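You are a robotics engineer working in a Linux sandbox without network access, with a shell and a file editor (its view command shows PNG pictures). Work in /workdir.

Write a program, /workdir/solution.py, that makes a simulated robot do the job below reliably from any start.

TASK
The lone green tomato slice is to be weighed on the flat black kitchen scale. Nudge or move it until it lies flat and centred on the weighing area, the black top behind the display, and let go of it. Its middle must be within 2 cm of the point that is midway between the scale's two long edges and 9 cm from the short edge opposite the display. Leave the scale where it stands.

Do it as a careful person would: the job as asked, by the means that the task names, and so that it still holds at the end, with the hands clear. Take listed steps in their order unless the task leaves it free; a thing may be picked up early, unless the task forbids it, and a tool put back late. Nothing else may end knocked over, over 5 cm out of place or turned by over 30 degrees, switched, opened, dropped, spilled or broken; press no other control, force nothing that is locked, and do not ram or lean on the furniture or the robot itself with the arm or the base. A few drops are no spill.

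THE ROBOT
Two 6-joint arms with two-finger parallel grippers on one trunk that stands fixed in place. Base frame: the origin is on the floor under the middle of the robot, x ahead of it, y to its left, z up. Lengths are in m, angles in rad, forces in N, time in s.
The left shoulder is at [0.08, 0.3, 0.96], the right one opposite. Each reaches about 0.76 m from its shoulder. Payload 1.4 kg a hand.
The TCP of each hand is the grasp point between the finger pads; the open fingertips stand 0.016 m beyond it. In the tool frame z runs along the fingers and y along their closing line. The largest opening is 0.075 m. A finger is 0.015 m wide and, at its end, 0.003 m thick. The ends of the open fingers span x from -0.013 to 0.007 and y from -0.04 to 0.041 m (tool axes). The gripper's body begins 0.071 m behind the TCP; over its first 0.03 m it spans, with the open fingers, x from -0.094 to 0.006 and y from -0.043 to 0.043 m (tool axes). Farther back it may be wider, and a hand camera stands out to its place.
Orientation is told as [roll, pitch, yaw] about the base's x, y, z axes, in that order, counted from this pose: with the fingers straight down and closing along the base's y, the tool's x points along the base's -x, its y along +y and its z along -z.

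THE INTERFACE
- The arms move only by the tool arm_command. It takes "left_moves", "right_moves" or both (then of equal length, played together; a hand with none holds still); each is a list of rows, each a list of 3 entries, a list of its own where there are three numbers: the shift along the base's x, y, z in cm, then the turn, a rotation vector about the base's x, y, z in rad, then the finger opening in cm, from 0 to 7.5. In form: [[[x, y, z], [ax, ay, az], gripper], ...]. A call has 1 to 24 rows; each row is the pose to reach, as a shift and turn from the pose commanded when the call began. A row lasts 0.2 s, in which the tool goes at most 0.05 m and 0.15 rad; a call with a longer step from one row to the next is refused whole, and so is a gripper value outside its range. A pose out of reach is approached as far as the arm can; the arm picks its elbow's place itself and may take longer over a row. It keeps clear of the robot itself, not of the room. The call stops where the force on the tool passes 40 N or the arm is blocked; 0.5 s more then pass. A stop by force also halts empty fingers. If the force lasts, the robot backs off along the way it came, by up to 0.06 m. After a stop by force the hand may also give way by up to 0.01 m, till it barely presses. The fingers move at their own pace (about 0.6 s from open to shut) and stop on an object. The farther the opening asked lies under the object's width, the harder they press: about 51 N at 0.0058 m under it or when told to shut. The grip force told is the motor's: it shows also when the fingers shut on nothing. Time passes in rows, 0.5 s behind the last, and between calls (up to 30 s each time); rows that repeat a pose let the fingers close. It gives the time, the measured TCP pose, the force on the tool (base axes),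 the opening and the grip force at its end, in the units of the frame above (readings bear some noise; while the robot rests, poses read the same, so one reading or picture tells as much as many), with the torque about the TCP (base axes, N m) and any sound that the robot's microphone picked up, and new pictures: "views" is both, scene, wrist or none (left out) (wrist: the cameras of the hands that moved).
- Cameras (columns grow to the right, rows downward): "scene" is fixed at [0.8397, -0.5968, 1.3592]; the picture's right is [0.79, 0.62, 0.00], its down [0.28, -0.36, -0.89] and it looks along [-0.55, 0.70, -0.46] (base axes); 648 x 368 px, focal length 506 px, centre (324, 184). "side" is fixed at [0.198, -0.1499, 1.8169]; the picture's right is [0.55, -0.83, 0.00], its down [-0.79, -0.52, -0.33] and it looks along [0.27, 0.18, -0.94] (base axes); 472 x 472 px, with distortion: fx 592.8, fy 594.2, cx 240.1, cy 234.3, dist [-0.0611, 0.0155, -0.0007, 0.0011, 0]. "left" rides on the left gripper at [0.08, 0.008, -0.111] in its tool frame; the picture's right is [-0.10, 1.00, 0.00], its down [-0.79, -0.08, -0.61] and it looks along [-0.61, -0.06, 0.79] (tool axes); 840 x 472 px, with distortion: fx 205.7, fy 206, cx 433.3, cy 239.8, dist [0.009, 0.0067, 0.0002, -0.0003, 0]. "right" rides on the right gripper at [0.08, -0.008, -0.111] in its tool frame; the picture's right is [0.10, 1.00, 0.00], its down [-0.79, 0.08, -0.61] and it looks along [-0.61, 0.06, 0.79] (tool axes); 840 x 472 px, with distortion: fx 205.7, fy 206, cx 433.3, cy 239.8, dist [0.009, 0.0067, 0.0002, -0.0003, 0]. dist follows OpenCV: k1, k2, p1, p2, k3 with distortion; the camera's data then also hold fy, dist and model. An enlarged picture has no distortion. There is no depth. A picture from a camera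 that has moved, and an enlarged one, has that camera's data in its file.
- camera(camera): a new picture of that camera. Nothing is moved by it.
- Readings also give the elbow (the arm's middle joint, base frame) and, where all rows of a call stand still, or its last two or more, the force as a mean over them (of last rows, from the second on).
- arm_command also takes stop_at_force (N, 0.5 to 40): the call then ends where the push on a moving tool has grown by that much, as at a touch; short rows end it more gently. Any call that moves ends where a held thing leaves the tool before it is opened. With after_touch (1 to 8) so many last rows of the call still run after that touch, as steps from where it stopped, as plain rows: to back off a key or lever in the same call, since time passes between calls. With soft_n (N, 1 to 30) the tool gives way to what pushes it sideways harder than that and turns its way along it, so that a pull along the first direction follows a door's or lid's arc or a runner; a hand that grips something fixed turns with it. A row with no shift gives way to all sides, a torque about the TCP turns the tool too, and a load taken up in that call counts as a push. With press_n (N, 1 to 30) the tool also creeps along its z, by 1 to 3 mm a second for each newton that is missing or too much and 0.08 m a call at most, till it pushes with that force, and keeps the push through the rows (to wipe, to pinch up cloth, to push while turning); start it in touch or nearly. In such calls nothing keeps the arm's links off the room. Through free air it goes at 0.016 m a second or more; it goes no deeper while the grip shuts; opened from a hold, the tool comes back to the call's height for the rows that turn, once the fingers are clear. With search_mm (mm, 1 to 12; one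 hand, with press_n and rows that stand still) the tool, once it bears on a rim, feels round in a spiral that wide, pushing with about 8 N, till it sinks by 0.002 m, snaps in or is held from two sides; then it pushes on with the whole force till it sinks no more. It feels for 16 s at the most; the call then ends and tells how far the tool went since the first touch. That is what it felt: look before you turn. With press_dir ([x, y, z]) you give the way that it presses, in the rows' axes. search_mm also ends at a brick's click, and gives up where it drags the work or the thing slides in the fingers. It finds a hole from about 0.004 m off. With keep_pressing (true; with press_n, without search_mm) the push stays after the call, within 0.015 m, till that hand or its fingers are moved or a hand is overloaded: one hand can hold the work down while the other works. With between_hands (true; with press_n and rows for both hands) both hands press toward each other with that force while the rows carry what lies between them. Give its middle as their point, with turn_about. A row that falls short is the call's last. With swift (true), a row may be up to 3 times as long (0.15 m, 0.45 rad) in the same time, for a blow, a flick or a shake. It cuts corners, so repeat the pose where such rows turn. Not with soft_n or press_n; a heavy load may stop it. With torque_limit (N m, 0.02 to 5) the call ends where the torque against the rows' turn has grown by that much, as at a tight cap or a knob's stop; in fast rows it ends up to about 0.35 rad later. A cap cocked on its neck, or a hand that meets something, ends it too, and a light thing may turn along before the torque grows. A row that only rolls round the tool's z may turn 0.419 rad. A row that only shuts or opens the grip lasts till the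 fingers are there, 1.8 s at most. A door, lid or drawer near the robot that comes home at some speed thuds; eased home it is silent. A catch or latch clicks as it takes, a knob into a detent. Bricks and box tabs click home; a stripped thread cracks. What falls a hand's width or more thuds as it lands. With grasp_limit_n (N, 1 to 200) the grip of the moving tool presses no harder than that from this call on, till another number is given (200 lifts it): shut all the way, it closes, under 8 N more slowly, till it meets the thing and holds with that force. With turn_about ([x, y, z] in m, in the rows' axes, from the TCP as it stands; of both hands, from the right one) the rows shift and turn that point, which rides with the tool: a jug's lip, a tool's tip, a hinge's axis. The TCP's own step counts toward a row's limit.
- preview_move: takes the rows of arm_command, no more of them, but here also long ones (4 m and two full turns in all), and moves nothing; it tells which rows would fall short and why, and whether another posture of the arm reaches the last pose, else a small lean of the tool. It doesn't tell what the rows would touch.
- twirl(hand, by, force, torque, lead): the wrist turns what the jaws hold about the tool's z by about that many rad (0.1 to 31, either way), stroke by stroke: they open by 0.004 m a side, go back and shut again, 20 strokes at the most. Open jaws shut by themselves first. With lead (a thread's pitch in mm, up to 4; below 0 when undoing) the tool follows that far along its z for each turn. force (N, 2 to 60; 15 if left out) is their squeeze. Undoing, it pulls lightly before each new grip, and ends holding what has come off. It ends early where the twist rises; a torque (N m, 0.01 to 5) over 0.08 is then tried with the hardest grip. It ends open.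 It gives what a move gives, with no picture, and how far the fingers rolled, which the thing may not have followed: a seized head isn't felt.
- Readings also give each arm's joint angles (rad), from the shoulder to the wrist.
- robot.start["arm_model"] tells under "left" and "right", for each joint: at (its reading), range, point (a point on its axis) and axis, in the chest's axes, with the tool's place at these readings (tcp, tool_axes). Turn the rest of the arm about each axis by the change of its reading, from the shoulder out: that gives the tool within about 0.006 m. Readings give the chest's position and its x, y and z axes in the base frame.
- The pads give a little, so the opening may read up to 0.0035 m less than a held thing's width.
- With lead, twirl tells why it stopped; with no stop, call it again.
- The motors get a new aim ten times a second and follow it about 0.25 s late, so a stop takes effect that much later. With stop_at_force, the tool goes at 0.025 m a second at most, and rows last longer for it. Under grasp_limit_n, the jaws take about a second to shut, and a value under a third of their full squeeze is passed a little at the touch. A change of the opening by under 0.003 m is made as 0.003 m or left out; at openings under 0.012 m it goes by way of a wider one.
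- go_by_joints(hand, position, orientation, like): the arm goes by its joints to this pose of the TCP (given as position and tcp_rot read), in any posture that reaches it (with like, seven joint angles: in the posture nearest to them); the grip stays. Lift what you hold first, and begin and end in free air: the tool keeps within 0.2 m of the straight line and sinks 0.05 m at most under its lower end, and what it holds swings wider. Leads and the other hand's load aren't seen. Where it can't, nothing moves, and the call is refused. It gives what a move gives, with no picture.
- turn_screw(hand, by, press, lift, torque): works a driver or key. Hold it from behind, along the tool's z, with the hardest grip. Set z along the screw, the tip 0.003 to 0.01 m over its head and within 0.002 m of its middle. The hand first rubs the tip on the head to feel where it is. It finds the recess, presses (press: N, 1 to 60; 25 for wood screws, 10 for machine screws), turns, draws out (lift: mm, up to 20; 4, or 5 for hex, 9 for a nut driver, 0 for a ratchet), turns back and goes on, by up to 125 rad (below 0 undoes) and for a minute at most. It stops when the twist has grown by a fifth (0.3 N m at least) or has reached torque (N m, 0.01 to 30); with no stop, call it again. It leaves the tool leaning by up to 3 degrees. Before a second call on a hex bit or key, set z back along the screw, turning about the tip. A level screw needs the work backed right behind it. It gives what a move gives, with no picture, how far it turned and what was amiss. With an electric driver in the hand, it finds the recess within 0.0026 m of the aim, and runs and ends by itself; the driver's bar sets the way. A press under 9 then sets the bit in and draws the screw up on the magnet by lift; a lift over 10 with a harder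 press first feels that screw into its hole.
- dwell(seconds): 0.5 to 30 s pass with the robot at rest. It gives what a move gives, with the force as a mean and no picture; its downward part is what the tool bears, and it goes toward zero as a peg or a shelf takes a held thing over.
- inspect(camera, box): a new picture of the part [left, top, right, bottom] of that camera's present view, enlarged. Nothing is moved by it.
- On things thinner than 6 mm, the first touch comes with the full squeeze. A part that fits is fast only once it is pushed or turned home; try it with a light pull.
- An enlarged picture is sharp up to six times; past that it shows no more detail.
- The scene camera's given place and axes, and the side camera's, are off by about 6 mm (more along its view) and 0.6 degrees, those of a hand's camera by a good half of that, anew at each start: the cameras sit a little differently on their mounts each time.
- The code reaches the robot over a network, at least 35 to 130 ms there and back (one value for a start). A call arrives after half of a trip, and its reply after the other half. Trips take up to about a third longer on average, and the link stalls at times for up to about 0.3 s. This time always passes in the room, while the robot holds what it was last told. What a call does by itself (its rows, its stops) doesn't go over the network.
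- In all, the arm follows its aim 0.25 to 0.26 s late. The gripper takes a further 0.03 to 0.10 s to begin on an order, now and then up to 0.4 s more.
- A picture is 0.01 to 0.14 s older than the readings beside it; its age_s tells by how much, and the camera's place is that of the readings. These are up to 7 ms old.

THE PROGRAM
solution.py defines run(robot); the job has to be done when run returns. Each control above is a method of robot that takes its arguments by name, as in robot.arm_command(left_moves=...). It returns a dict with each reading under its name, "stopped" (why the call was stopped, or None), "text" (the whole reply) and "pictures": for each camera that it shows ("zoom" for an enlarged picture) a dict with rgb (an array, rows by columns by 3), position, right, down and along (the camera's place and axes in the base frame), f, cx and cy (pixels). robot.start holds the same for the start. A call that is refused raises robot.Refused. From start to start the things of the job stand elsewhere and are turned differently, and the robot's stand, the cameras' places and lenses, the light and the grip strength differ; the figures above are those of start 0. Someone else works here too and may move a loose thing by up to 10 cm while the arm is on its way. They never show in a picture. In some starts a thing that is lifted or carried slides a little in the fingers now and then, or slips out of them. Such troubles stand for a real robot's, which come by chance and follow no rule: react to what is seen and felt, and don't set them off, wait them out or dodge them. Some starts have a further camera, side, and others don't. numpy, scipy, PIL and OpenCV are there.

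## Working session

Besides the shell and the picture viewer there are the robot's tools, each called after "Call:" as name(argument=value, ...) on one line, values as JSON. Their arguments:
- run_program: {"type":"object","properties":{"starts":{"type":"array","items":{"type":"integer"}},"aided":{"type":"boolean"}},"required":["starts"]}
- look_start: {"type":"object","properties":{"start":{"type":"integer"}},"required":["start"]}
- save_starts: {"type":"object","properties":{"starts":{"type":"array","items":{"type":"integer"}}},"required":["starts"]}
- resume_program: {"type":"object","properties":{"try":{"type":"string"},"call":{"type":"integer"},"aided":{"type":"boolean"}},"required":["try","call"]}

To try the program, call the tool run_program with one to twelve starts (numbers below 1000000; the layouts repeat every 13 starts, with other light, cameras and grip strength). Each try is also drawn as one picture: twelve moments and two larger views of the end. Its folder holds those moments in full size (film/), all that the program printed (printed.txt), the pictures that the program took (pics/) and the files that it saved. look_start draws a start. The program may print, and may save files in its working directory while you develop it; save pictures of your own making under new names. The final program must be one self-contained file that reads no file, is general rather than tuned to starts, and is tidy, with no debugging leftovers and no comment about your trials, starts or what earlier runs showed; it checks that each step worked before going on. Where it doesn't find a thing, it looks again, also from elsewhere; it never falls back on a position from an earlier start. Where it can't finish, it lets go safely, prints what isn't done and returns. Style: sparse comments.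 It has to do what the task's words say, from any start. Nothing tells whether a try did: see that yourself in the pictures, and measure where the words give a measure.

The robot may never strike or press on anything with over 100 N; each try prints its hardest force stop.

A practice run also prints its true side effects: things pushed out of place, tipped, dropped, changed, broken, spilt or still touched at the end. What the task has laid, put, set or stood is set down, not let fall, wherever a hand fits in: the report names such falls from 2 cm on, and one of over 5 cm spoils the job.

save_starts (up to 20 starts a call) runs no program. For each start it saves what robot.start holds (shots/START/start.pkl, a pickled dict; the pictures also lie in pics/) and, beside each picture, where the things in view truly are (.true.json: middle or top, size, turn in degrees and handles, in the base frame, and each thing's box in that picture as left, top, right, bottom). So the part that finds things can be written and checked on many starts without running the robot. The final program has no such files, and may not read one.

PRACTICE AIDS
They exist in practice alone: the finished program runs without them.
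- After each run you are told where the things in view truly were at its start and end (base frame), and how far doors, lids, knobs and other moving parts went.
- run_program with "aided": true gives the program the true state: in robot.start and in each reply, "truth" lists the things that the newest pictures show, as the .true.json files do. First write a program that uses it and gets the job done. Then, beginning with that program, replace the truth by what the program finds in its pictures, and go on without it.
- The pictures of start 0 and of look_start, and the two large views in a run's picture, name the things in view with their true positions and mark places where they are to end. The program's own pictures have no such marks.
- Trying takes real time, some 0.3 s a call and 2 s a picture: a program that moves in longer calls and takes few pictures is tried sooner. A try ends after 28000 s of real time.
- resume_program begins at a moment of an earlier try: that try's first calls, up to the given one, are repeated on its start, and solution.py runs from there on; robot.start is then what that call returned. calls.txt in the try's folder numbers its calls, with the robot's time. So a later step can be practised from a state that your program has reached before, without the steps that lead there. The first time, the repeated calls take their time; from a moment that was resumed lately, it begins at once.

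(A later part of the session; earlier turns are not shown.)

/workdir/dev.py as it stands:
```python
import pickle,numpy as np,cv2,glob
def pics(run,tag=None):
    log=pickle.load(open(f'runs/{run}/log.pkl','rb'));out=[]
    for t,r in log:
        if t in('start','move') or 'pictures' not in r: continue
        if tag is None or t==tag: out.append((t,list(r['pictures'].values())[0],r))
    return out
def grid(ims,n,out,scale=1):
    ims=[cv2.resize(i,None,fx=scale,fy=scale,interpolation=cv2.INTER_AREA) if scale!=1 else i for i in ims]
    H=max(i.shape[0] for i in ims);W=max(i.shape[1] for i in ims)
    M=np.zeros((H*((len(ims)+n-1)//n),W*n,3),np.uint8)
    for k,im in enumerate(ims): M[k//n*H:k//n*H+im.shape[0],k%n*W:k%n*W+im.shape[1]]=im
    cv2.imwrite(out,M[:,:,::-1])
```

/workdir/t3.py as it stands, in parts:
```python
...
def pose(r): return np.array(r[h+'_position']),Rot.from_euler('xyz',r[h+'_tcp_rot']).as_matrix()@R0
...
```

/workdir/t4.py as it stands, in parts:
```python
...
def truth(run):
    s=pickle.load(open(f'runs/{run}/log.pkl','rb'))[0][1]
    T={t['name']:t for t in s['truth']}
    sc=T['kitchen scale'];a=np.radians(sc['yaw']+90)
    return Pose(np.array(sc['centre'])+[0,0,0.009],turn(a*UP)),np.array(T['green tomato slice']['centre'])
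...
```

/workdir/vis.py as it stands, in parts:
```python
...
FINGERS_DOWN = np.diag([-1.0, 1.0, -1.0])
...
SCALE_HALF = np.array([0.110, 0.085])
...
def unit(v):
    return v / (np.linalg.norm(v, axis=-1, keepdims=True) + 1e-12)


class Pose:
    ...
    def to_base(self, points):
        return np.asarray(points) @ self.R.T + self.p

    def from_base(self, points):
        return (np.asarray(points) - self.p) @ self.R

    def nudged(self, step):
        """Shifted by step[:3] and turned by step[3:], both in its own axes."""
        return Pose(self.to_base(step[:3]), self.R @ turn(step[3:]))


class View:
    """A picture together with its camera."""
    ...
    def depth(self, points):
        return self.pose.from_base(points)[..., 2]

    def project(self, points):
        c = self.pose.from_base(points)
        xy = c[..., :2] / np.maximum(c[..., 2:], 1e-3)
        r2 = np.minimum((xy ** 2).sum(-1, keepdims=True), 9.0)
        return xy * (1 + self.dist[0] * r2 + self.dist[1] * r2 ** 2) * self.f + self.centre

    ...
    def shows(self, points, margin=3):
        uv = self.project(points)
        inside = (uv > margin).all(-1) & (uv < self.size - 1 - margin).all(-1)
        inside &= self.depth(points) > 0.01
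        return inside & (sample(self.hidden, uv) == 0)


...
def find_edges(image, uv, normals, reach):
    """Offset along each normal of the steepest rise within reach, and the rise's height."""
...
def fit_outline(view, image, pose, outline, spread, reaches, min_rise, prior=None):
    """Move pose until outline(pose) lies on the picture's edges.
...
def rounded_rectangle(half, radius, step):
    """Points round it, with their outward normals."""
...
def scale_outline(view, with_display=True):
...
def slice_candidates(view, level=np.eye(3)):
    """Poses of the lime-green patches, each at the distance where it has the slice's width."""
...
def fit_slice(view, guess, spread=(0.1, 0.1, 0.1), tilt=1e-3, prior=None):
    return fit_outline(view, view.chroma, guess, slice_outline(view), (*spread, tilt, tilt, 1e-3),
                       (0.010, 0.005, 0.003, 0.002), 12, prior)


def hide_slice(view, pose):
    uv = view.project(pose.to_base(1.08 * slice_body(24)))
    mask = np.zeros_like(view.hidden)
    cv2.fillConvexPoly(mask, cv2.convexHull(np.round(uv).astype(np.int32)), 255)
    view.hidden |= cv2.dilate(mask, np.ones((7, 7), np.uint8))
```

```bash
cd /workdir && ls runs && cat solution.py && cat t3.py && ls runs/007_start0 runs/007_start0/pics && cat runs/007_start0/calls.txt
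```

```text
006_start0
007_start0
007_start1
007_start10
007_start11
007_start12
007_start2
007_start3
007_start4
007_start5
007_start6
007_start7
007_start9
008_start15
008_start2
008_start28
008_start41
008_start54
009_start15
009_start2
009_start28
009_start41
009_start54
import numpy as np,pickle,time,os
def run(robot):
    n=int(os.getcwd().split('start')[-1]); k=n//13
    def show(tag,r):
        print(tag,'t',r['t'],[r['right_'+x] for x in('position','tcp_rot','wrist_force','opening')],(r['stopped'] or '')[:85])
    def cmd(tag,rows,**kw):
        try: r=robot.arm_command(right_moves=rows,**kw); show(tag,r); return r
        except robot.Refused as e: print('refused',e)
    Z=[0,0,0]
    if k==0:
        r=robot.arm_command(left_moves=[[[0,0,1],Z,7.5]]); show('left only',r); print(r['left_position'])
        print(robot.preview_move(left_moves=[[[18.2,-74.7,6],Z,7.5]])['text'])
    for i in range(6):
        if k==1: r=cmd('shut',[[Z,Z,0]])
        elif k==2: r=cmd('back',[[[-1.5,0,0],Z,7.5]])
        elif k==3: r=cmd('side',[[[-0.7,1.5,0],Z,3]])
        elif k==4: r=cmd('up',[[[-0.7,0,1.5],Z,7.5]])
        else: break
        if not r['stopped']: break
import pickle,re,numpy as np
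from kin import *
np.set_printoptions(linewidth=200,suppress=True,precision=1)
log=pickle.load(open('runs/006_start0/log.pkl','rb'))
a=Arm(log[0],'right');h='right'
def pose(r): return np.array(r[h+'_position']),Rot.from_euler('xyz',r[h+'_tcp_rot']).as_matrix()@R0
moves=[r for r in log[1:] if 'right_position' in r and 'times' not in r['text'] and 'taken' not in r['text']]
L=[l for l in open('runs/006_start0/printed.txt') if l.startswith('t ') and 'cmd' in l]
print(len(moves),len(L), [list(r.keys()) for r in log if 'taken' in r['text']])
pc,Rc=pose(moves[0]);q=np.array(moves[0]['right_joint angles']);qc_prev=q;qm_prev=q
for r,l in list(zip(moves,L))[1:]:
    d,w=[np.array(list(map(float,x.split()))) for x in re.findall(r'\[([^\]]*)\]',l)[:2]]
    pc=pc+d/1000;Rc=Rot.from_rotvec(np.radians(w)).as_matrix()@Rc
    qm=np.array(r['right_joint angles'])
    qc,e=a.ik(pc,Rc,qm)
    pp,RR,P,A=a.fk(qm,True)
    tau=np.cross(A,pp-P)@np.array(r['right_wrist_force'])+A@np.array(r['right_moment'])
    print(r['t'],'dcmd',(qc-qc_prev)[a.idx]*1e3,'dq',(qm-qm_prev)[a.idx]*1e3,'lag',(qc-qm)[a.idx]*1e3,'tau',tau,'fkerr',(pp-pose(r)[0])*1e3)
    qc_prev=qc;qm_prev=qm
runs/007_start0:
calls.txt
film
film.png
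log.pkl
pics
printed.txt
solution.py

runs/007_start0/pics:
000_left.json
000_left.png
000_right.json
000_right.png
000_scene.json
000_scene.png
000_side.json
000_side.png
005_right.json
005_right.png
006_zoom.json
006_zoom.png
007_zoom.json
007_zoom.png
009_right.json
009_right.png
010_zoom.json
010_zoom.png
012_right.json
012_right.png
013_zoom.json
013_zoom.png
016_right.json
016_right.png
017_zoom.json
017_zoom.png
018_scene.json
018_scene.png
1 1.0 s arm_command
2 2.4 s arm_command
3 5.0 s arm_command
4 5.2 s camera
5 5.3 s inspect
6 5.4 s inspect
7 6.9 s arm_command
8 7.0 s camera
9 7.1 s inspect
10 8.8 s arm_command
11 8.9 s camera
12 9.0 s inspect
13 10.1 s arm_command
14 10.2 s camera
15 10.3 s inspect
16 10.4 s camera
```

```bash
cd /workdir && cat runs/007_start0/solution.py && cat runs/007_start0/printed.txt | head -60
```

```text
import numpy as np,pickle,time,os
from scipy.spatial.transform import Rotation as Rot
R0=np.diag([-1.,1,-1])
def orient(yaw,pitch):
    return Rot.from_euler('z',yaw).as_matrix()@Rot.from_euler('y',-pitch).as_matrix()@R0
def pose(r,h): return np.array(r[h+'_position']),Rot.from_euler('xyz',r[h+'_tcp_rot']).as_matrix()@R0
def run(robot):
    log=[('start',robot.start)]; h='right'
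    T={t['name']:t for t in robot.start['truth']}
    s=np.array(T['green tomato slice']['centre'])
    st={'r':robot.start}
    def go(p,R,step=0.025,g=7.5):
        p0,Ra=pose(st['r'],h)
        d=p-p0; w=Rot.from_matrix(R@Ra.T).as_rotvec()
        n=int(max(1,np.ceil(np.linalg.norm(d)/step),np.ceil(np.linalg.norm(w)/0.1)))
        rows=[[(100*d*k/n).tolist(),(w*k/n).tolist(),g] for k in range(1,n+1)]
        r=robot.arm_command(right_moves=rows); st['r']=r; log.append(('move',dict(r,d=d,w=w)))
        p1,R1=pose(r,h)
        print('t',r['t'],'cmd',np.round(d*1000,1),np.round(np.degrees(w),1),'err',np.round((p1-p)*1000,1),np.round(np.degrees(Rot.from_matrix(R1@R.T).as_rotvec()),2),'F',r[h+'_wrist_force'],r['stopped'],'reach' in r['text'])
        return r
    def pic(tag,box=None,cam=h):
        r=robot.inspect(camera=cam,box=box) if box else robot.camera(camera=cam)
        log.append((tag,dict(r,state=st['r'])))
    p,R=pose(robot.start,h)
    go(p+[-0.03,0,0.0],R)
    go(p+[-0.03,0,0.09],R)
    yaw=np.arctan2(s[1]+0.3,s[0]-0.06); u=np.array([np.cos(yaw),np.sin(yaw),0]); rad=np.hypot(s[1]+0.3,s[0]-0.06)
    r0=max(0.3,rad-0.19)
    go(np.array([0.06,-0.3,1.09])+r0*u,orient(yaw,np.radians(35)))
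    pic('far'); pic('far_zoom',[280,0,560,240]); pic('fingers',[350,180,510,270])
    r0=max(0.3,rad-0.11)
    go(np.array([0.06,-0.3,1.06])+r0*u,orient(yaw,np.radians(35 if rad>0.45 else 25)))
    pic('over'); pic('over_zoom',[260,0,600,240])
    pitch=np.radians(np.interp(rad,[0.4,0.5,0.55,0.6,0.64],[25,30,37,44,50]))
    for dz in (0.08,0.045):
        go(s+[0,0,dz]-0.01*u,orient(yaw,pitch))
        pic('near'); pic('near_zoom',[310,100,550,250])
    pic('scene',cam='scene')
    pickle.dump(log,open('log.pkl','wb'))
t 1.0 cmd [-30.   0.   0.] [0. 0. 0.] err [-0.9  0.8 -1.1] [-0.    0.57 -0.  ] F [5.2, -0.9, 0.1] None False
t 2.4 cmd [ 0.9 -0.8 91.1] [ 0.  -0.6  0. ] err [-1.  -0.6 -4.8] [ 0.06  0.4  -0.17] F [0.7, 0.6, -4.0] None False
t 5.0 cmd [ 35.8 206.4 120.1] [  9.7 -34.3  29.9] err [ 1.3 -2.5  4.1] [ 0.47 -0.33 -0.51] F [2.5, 0.3, 1.3] None False
t 6.9 cmd [ 67.6  43.2 -34.1] [-0.5  0.3  0.5] err [1.6 0.8 4.8] [ 0.48 -0.99  0.24] F [-7.0, -4.4, -5.9] None False
t 8.8 cmd [ 84.5  50.1 -51.8] [ 3.2 -5.3 -0.2] err [-1.7 -0.7  1.5] [-0.33  0.14  0.34] F [-10.3, -6.8, -5.0] None False
t 10.1 cmd [  1.7   0.7 -36.5] [ 0.3 -0.1 -0.3] err [ 1.5  0.4 -7. ] [-0.56  0.6  -0.02] F [10.1, 6.9, 4.0] None False
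```

View /workdir/runs/007_start0/film.png

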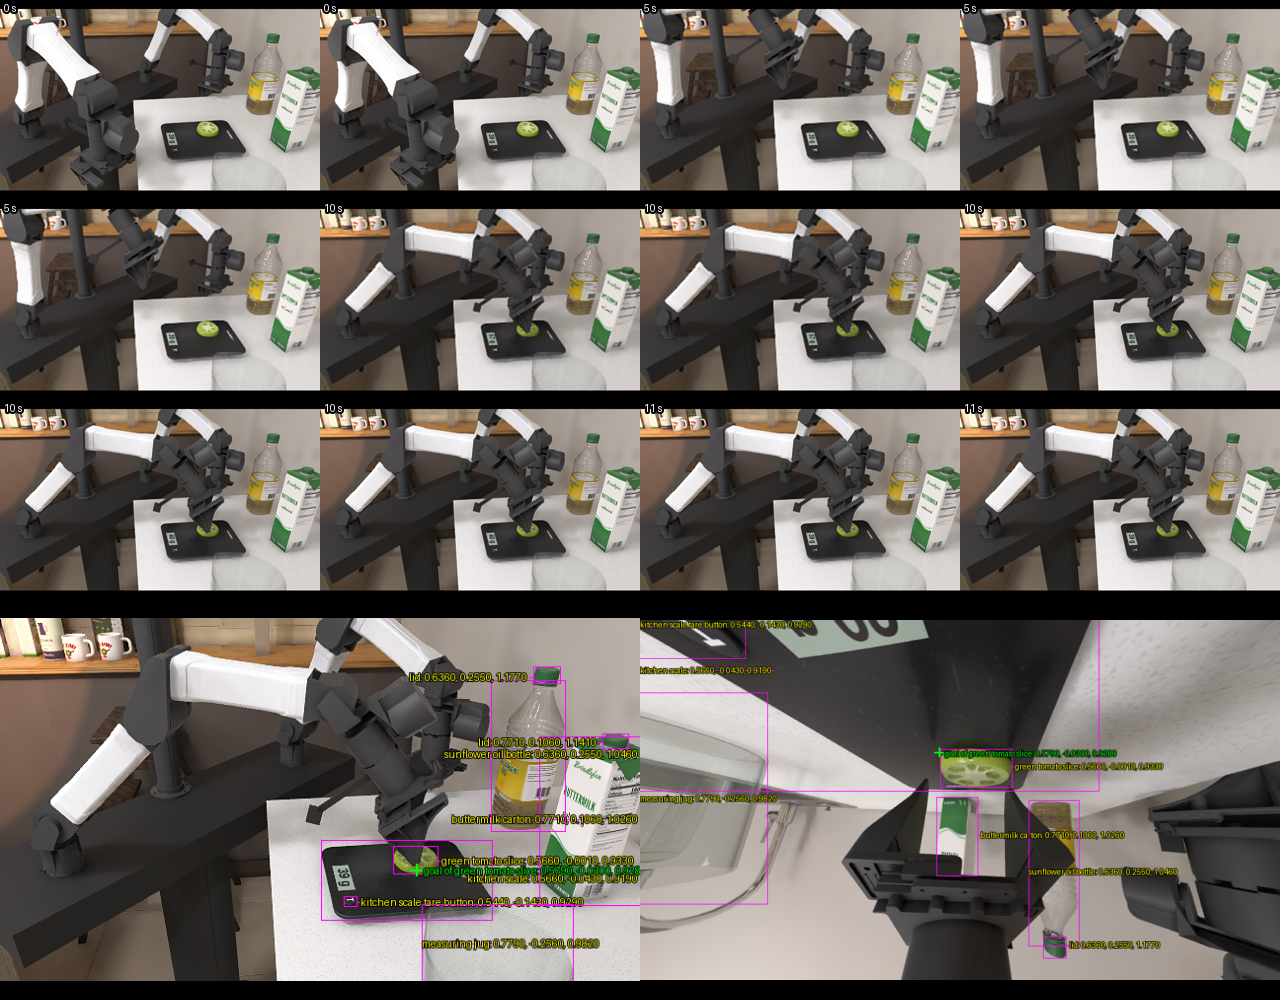

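```bash
cd /workdir && python -c "
from dev import *
ims=[p['rgb'] for t,p,r in pics('007_start0') if t!='scene']
grid(ims,2,'tmp/m1.png')
"
```

```text
(no output)
```

View /workdir/tmp/m1.png

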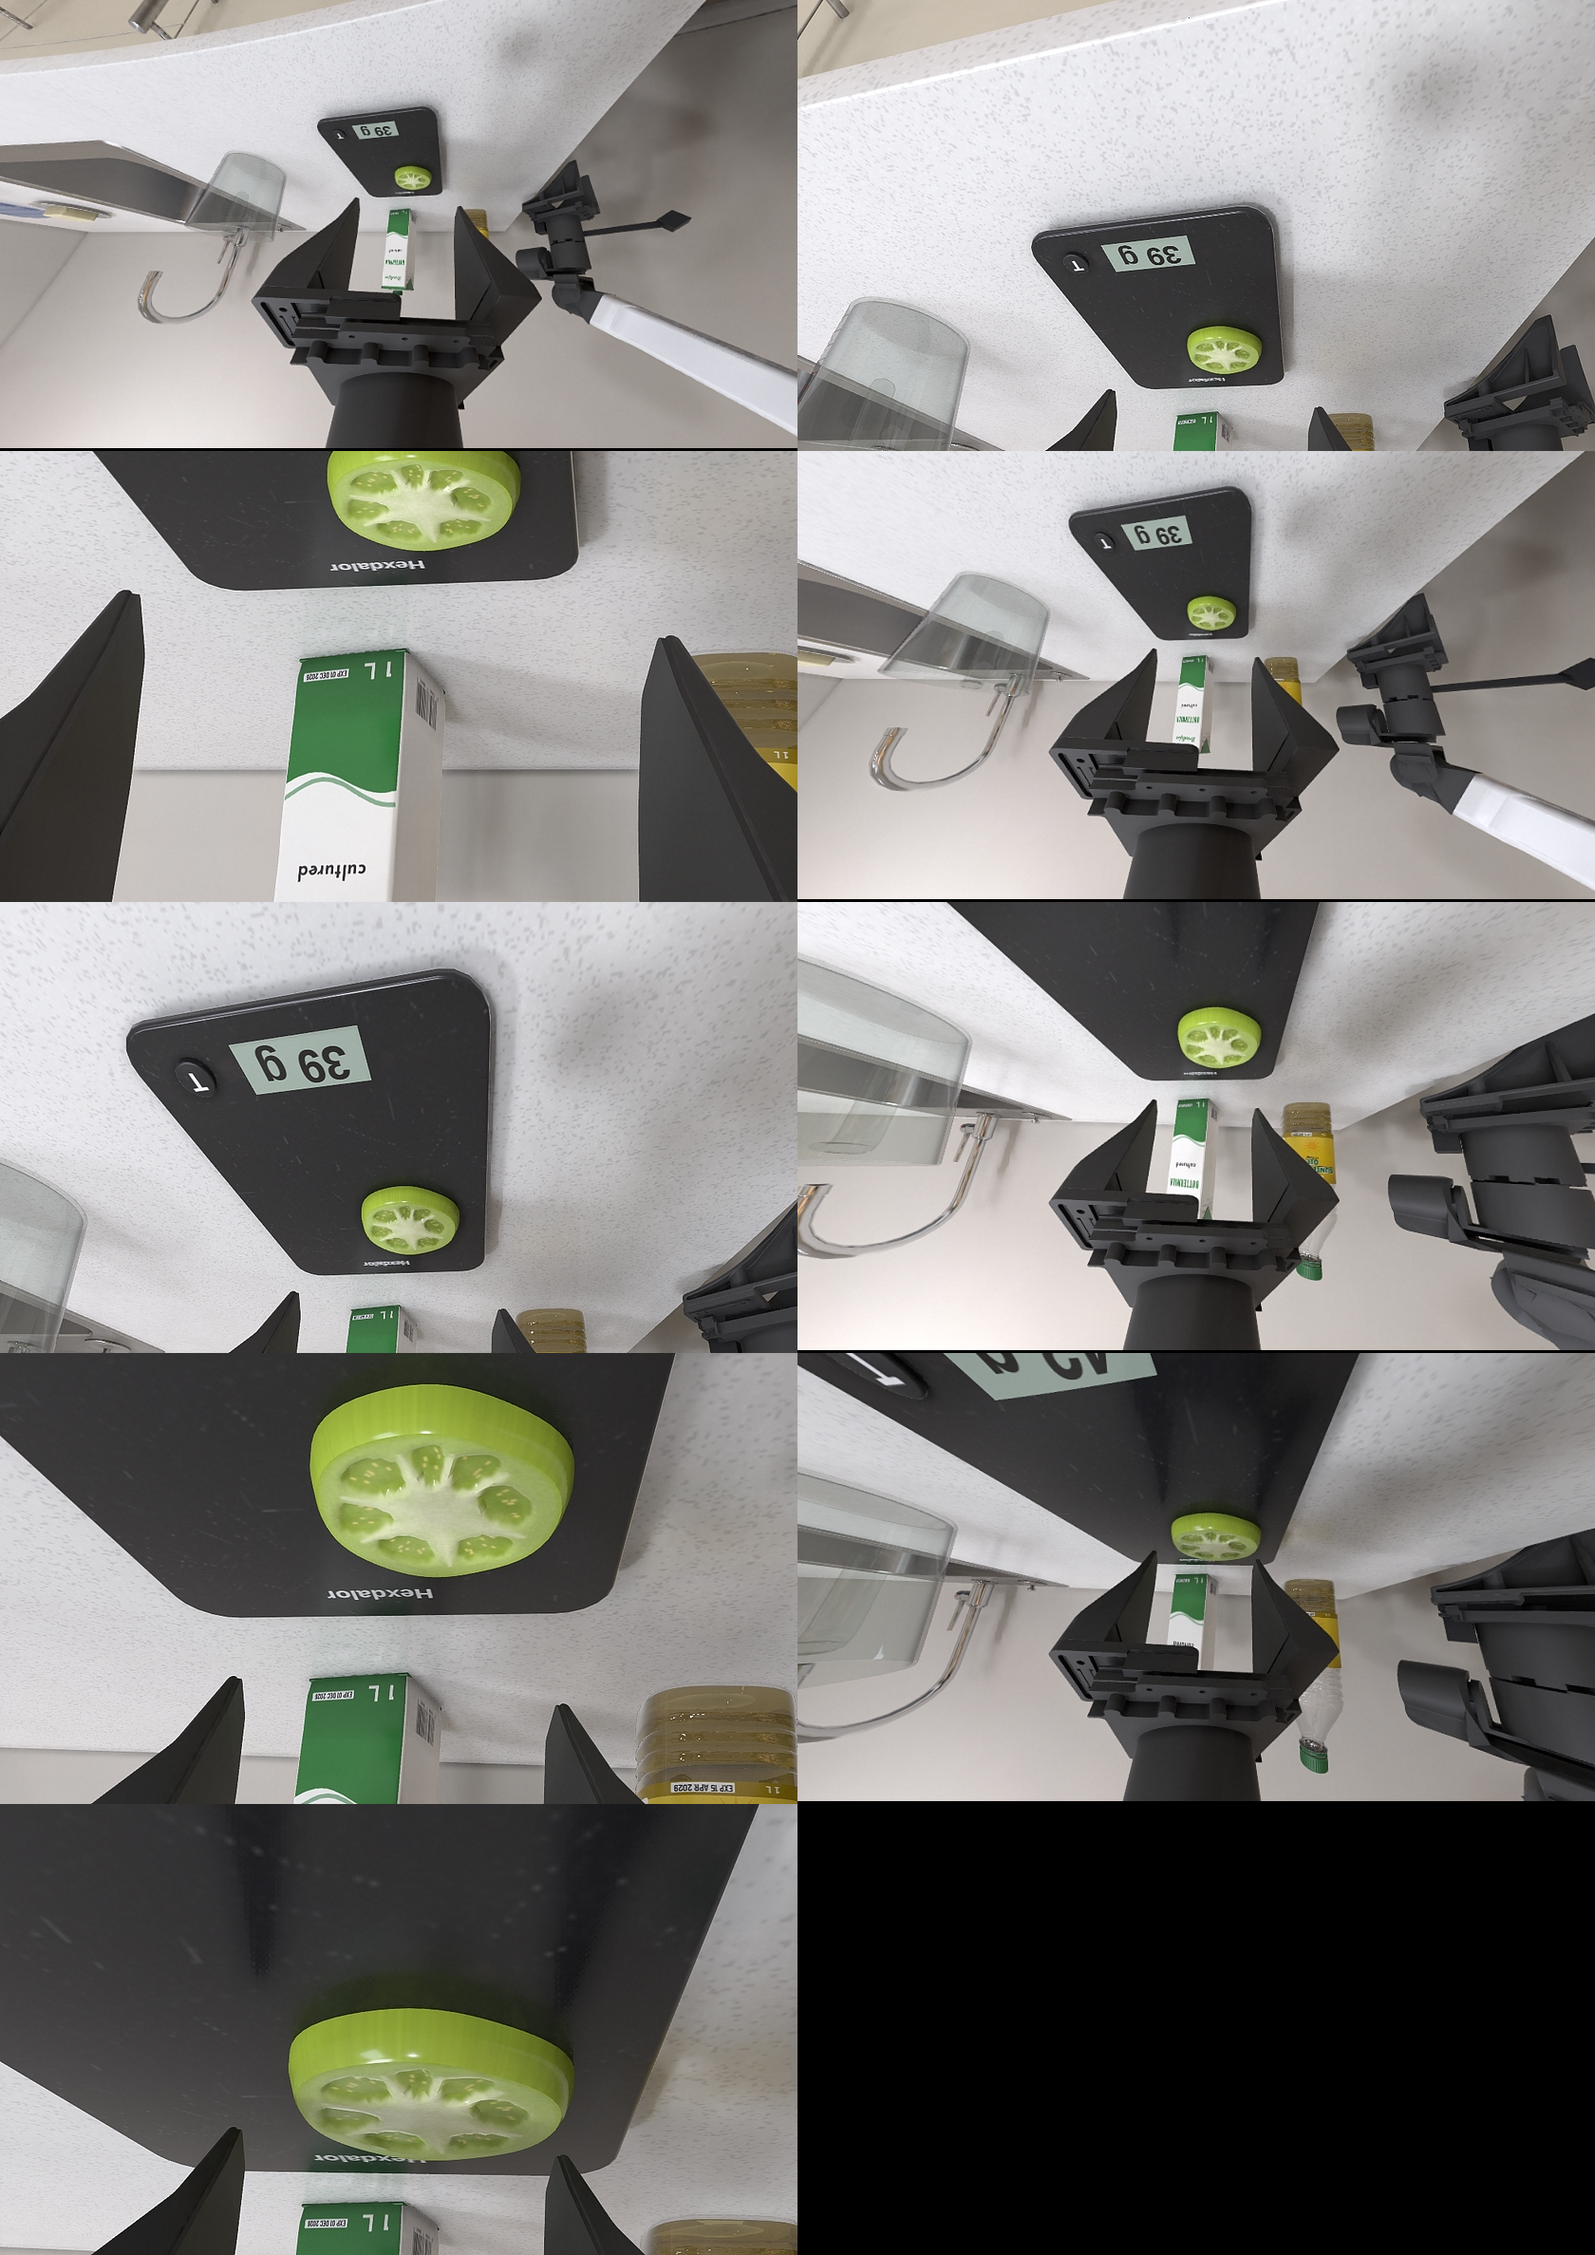

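```bash
cd /workdir && python -c "
from dev import *
ims=[]
for i in (0,5):
    p=pics(f'007_start{i}','over_zoom')[0][1]['rgb']
    g=(255*(p/255.)**0.6).astype(np.uint8)
    ims.append(cv2.resize(g[:400,80:620],None,fx=1.6,fy=1.6,interpolation=cv2.INTER_CUBIC))
for i in (3,7):
    p=pics(f'007_start{i}','over_zoom')[0][1]['rgb']
    g=(255*(p/255.)**0.6).astype(np.uint8)
    ims.append(cv2.resize(g[:400,130:670],None,fx=1.6,fy=1.6,interpolation=cv2.INTER_CUBIC))
grid(ims,2,'tmp/m1.png')
"; python -c "
import json;d=json.load(open('/workdir/shots/0/pics/000_side.true.json'));print(json.dumps(d)[:1500])" || ls shots/0 shots/0/pics
```

```text
{"time_s": 0.0, "things": [{"name": "green tomato slice", "centre": [0.566, -0.001, 0.933], "size": [0.068, 0.068, 0.011], "yaw": 173.0, "tilt": 0, "foot_top_z": [0.928, 0.939], "box": [265, 170, 308, 208]}, {"name": "kitchen scale pan", "top": [0.579, -0.03, 0.928], "size": [0.146, 0.14], "yaw": -45.0}, {"name": "kitchen scale tare button", "centre": [0.544, -0.143, 0.929], "handles": [[0.544, -0.143, 0.931]], "moves": "slides", "axis": [0.0, 0.0, -1.0], "now": -0.0, "shut_open": [0.0, 0.002], "box": [350, 241, 362, 252]}, {"name": "sunflower oil bottle", "centre": [0.636, 0.255, 1.046], "size": [0.08, 0.08, 0.273], "yaw": -45.0, "tilt": 0, "foot_top_z": [0.91, 1.183], "box": [147, -10, 209, 110]}, {"name": "kitchen scale", "centre": [0.566, -0.043, 0.919], "size": [0.17, 0.22, 0.018], "yaw": -45.0, "tilt": 0, "foot_top_z": [0.91, 0.928], "box": [247, 137, 375, 277]}, {"name": "lid", "centre": [0.636, 0.255, 1.177], "size": [0.037, 0.037, 0.018], "yaw": -45.0, "tilt": 0, "foot_top_z": [1.168, 1.186], "box": [157, -10, 182, -2]}, {"name": "measuring jug", "centre": [0.779, -0.256, 0.982], "size": [0.173, 0.12, 0.145], "yaw": -15.0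, "tilt": 0, "foot_top_z": [0.91, 1.055], "handles": [[0.857, -0.276, 0.99]], "box": [445, 110, 484, 208]}, {"name": "cupboard door", "centre": [0.489, -0.165, 0.515], "handles": [[0.635, -0.378, 0.756]], "moves": "turns", "axis": [0.0, 0.0, -1.0], "pivot": [0.27, 0.041, 0.514], "now": 0.0, "shut_open": [0.0, 94.0], "box": [180, 301, 439, 378]}, {"na
```

View /workdir/tmp/m1.png

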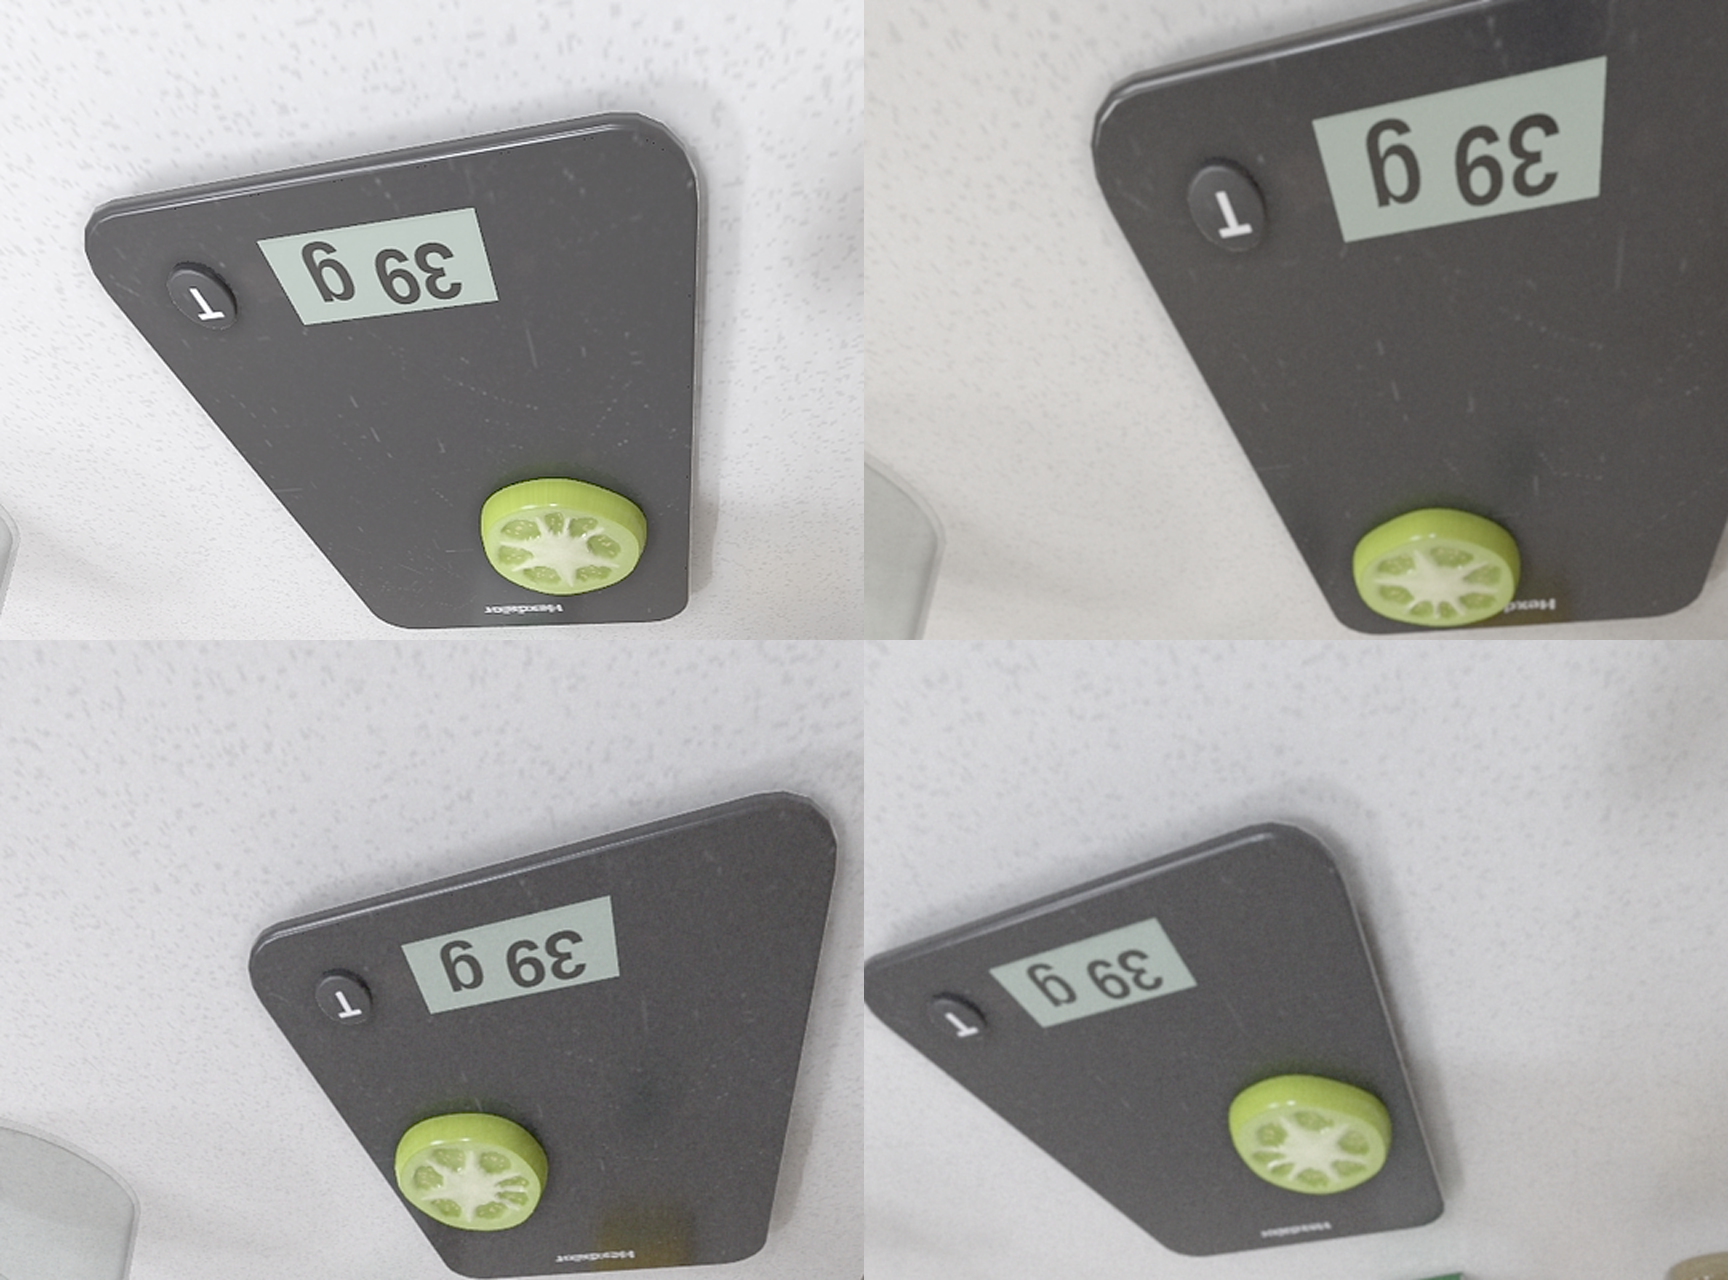

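```bash
cd /workdir && cat > t5.py <<'E'
from t4 import *
from scipy.optimize import least_squares
data=[]
for i in [0,1,3,4,5,6,7,9,10,11,12]:
    run=f'007_start{i}';S,sl=truth(run)
    for tag in('far_zoom','over_zoom'):
        v=View(pics(run,tag)[0][1])
        c=min(slice_candidates(v),key=lambda p:np.linalg.norm(p.p-sl))
        ps,sh,n=fit_slice(v,c)
        S0=Pose(S.p+ps.p-sl,S.R)
        hide_slice(v,ps)
        P,sh2,n2=fit_outline(v,v.grey,S0,scale_outline(v,False),(.05,.05,.05,.1,.1,.2),(0.02,0.015,0.01,0.005,0.003,0.002),15)
        whole=v.shows(P.to_base(rounded_rectangle(SCALE_HALF,0.016,0.01)[0]),1).mean()
        if sh2>0.8 and whole>0.9: data.append([i,tag,v,P,S.from_base(sl)])
print(len(data))
def model(th):
    vis.SCALE_CORNER,vis.SCALE_PLATE=th[:2]; vis.DISPLAY=tuple(th[2:6])
th=np.array([0.016,0.008,-0.100,-0.074,-0.030,0.030])
for it in range(3):
    model(th); obs=[]
    for d in data:
        i,tag,v,P,_=d
        P,sh,n=fit_outline(v,v.grey,P,scale_outline(v,it>0),(.05,.05,.05,.1,.1,.2),(0.004,0.003,0.002),15); d[3]=P
        pts,bes=scale_outline(v)(P); W=P.to_base(pts); uv=v.project(W)
        al=unit(v.project(P.to_base(pts+bes[:,0]))-uv); nr=al[:,::-1]*[1,-1]
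        nr*=np.sign((nr*(v.project(P.to_base(pts+bes[:,1]))-uv)).sum(1,keepdims=True))
        pix=v.depth(W)/v.f[0]
        off,rise=find_edges(v.grey,uv,nr,np.clip(0.003/pix,2,60))
        k=v.shows(W)&(rise>25)
        obs.append((pts,bes,uv+off[:,None]*nr,nr,k,pix))
    th0=th.copy()
    def res(x):
        out=[]
        t=x[:6]
        for j,(d,o) in enumerate(zip(data,obs)):
            v,P=d[2],d[3].nudged(x[6+6*j:12+6*j]); pts,bes,e,nr,k,pix=o; pts=pts.copy()
            n=bes[:,1]*1e4; rim=(np.abs(pts[:,0])>0.101)|(np.abs(pts[:,1])>0.04)
            pts[:,:2]+=rim[:,None]*n[:,:2]*((t[0]-th0[0])*(1-np.abs(n[:,0])-np.abs(n[:,1])))[:,None]
            pts[pts[:,2]<0,2]=-t[1]
            for m,(ax,sg) in enumerate([(0,1),(0,-1),(1,1),(1,-1)]):
                pts[~rim&(n[:,ax]*sg>0.9),ax]=t[2+m]
            out.append((((v.project(P.to_base(pts))-e)*nr).sum(1)*pix)[k]*1e3)
        return np.concatenate(out)
    r=least_squares(res,np.r_[th,np.zeros(6*len(data))],loss='soft_l1',f_scale=0.3,x_scale=0.001,max_nfev=12)
    th=r.x[:6]; print(np.round(th*1e3,2),np.median(np.abs(r.fun)),np.percentile(np.abs(r.fun),90))
    for j,d in enumerate(data): d[3]=d[3].nudged(r.x[6+6*j:12+6*j])
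# slice
model(th)
for rings in [((-.0055,.0325),(0,.0335),(.0055,.032)),((-.0055,.0335),(0,.0345),(.0055,.0335)),((-.0055,.034),(0,.0345),(.0055,.034)),((-.0055,.034),(0,.035),(.0055,.034))]:
    vis.SLICE_RINGS=rings;E=[];E2=[]
    for i,tag,v,P,loc in data:
        v.hidden[:]=0
        ps,sh,n=fit_slice(v,Pose(P.to_base(loc),P.R)); E.append(np.r_[P.from_base(ps.p)-loc,sh/1e3]*1e3)
        ps,sh,n=fit_slice(v,Pose(P.to_base([loc[0],loc[1],0.0055]),P.R),(0.1,0.1,1e-5)); E2.append(np.r_[P.from_base(ps.p)-loc,sh/1e3]*1e3)
    print(rings,np.mean(E,0),np.std(E,0),np.mean(E2,0),np.std(E2,0))
print(np.array(E))
E
time python t5.py
```

```text
17
[ 19.28   6.53 -99.55 -74.81 -31.09  29.93] 0.08711432459852814 0.41975839168657036
[ 19.87   4.89 -98.2  -73.57 -31.19  29.99] 0.07195553366476935 0.31086118575133365
[ 19.84   4.86 -98.17 -73.55 -31.19  29.99] 0.0702041686959574 0.2989931795588026
((-0.0055, 0.0325), (0, 0.0335), (0.0055, 0.032)) [-5.8   0.57  4.56  0.92] [2.76 2.   2.1  0.05] [ 0.48 -0.91  0.26  0.84] [1.   1.45 0.64 0.06]
((-0.0055, 0.0335), (0, 0.0345), (0.0055, 0.0335)) [ 2.9  -1.83 -1.74  0.9 ] [2.69 2.5  2.   0.05] [-0.03 -0.88  0.26  0.89] [0.93 1.87 0.64 0.06]
((-0.0055, 0.034), (0, 0.0345), (0.0055, 0.034)) [ 6.11 -2.67 -3.98  0.89] [2.7  2.71 1.91 0.05] [-0.11 -0.85  0.26  0.82] [1.04 2.04 0.64 0.06]
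((-0.0055, 0.034), (0, 0.035), (0.0055, 0.034)) [ 6.58 -2.85 -4.3   0.9 ] [2.82 2.84 2.01 0.06] [-0.12 -0.85  0.26  0.81] [0.97 2.05 0.64 0.06]
[[  8.29  -0.04  -4.7    0.93]
 [  7.58  -0.03  -4.77   0.87]
 [  8.51  -4.77  -5.98   0.91]
 [  5.93  -3.51  -4.64   0.83]
 [ 10.82  -5.26  -7.11   0.87]
 [  8.55  -4.11  -6.57   0.86]
 [  2.8   -2.29  -0.61   1.  ]
 [  7.45  -6.72  -4.73   0.89]
 [  4.28  -4.29  -3.25   0.83]
 [ 12.47 -10.44  -8.66   0.96]
 [  7.09  -2.15  -3.96   0.87]
 [  8.39  -0.19  -4.64   1.  ]
 [  6.99   0.05  -4.44   0.87]
 [  3.76  -2.61  -2.83   0.83]
 [  3.03  -2.54  -2.9    0.84]
 [  3.4    0.2   -1.71   1.  ]
 [  2.61   0.26  -1.63   0.9 ]]
real	0m5.217s
user	0m6.692s
sys	0m0.287s
```

```bash
cd /workdir && sed -i 's/^SCALE_CORNER = .*/SCALE_CORNER = 0.020/; s/^SCALE_PLATE = .*/SCALE_PLATE = 0.005/; s/^DISPLAY = .*/DISPLAY = (-0.0982, -0.0736, -0.0306, 0.0306)/; s/^SLICE_RINGS = .*/SLICE_RINGS = ((-0.0055, 0.0332), (0.0, 0.0342), (0.0055, 0.0330))/' vis.py && cat > t6.py <<'E'
from dev import *
from vis import *
np.set_printoptions(linewidth=200,suppress=True,precision=4)
def tool(r,h): return Pose(r[h+'_position'],Rotation.from_euler('xyz',r[h+'_tcp_rot']).as_matrix()@FINGERS_DOWN)
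if __name__=='__main__':
  ims=[]
  for h in('right','left'):
    acc=[]
    for i in range(100):
        s=pickle.load(open(f'shots/{i}/start.pkl','rb'))
        if i%13==2: continue
        v=View(s['pictures'][h]);T=tool(s,h)
        if i<3: print(h,T.from_base(v.pose.p),(T.R.T@v.pose.R).ravel(),v.centre,v.f,s[h+'_opening'])
        acc.append(v.rgb)
        last=(v,T)
    m=np.median(acc,0);v,T=last
    x0,y0=300,170;Z=4
    im=cv2.resize((255*(m/255)**0.5).astype(np.uint8)[y0:y0+170,x0:x0+270],None,fx=Z,fy=Z,interpolation=cv2.INTER_CUBIC)
    for x in(0.007,-0.003,-0.013):
      for y in(-0.0405,-0.0375,0.0375,0.0405):
        p=(v.project(T.to_base([x,y,0.016]))-[x0,y0]+.5)*Z
        cv2.circle(im,tuple(np.round(p).astype(int)),2,(255,0,0),-1)
    ims.append(im)
  grid(ims,1,'tmp/m1.png')
E
python t6.py; python -c "
from dev import *
ims=[(255*(pics(f'007_start{i}','fingers')[0][1]['rgb']/255.)**.55).astype(np.uint8) for i in (1,3,4,5,6,7)]
grid(ims,2,'tmp/m2.png')"
```

```text
right [ 0.0805 -0.0086 -0.1111] [ 0.0952 -0.7874 -0.6089  0.9954  0.0752  0.0584 -0.0001 -0.6118  0.7911] [432.8 239.3] [205.7 206. ] 0.0749
right [ 0.0802 -0.0087 -0.1116] [ 0.095  -0.7879 -0.6085  0.9954  0.0755  0.0578  0.0004 -0.6113  0.7914] [432.8 239.3] [205.7 206. ] 0.075
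left [ 0.0804  0.007  -0.111 ] [-0.0991 -0.788  -0.6076  0.9951 -0.0788 -0.0601 -0.0005 -0.6105  0.7919] [432.8 239.3] [205.7 206. ] 0.0749
left [ 0.0805  0.0069 -0.111 ] [-0.0983 -0.7869 -0.6092  0.9951 -0.0781 -0.0597 -0.0007 -0.6121  0.7908] [432.8 239.3] [205.7 206. ] 0.075
```

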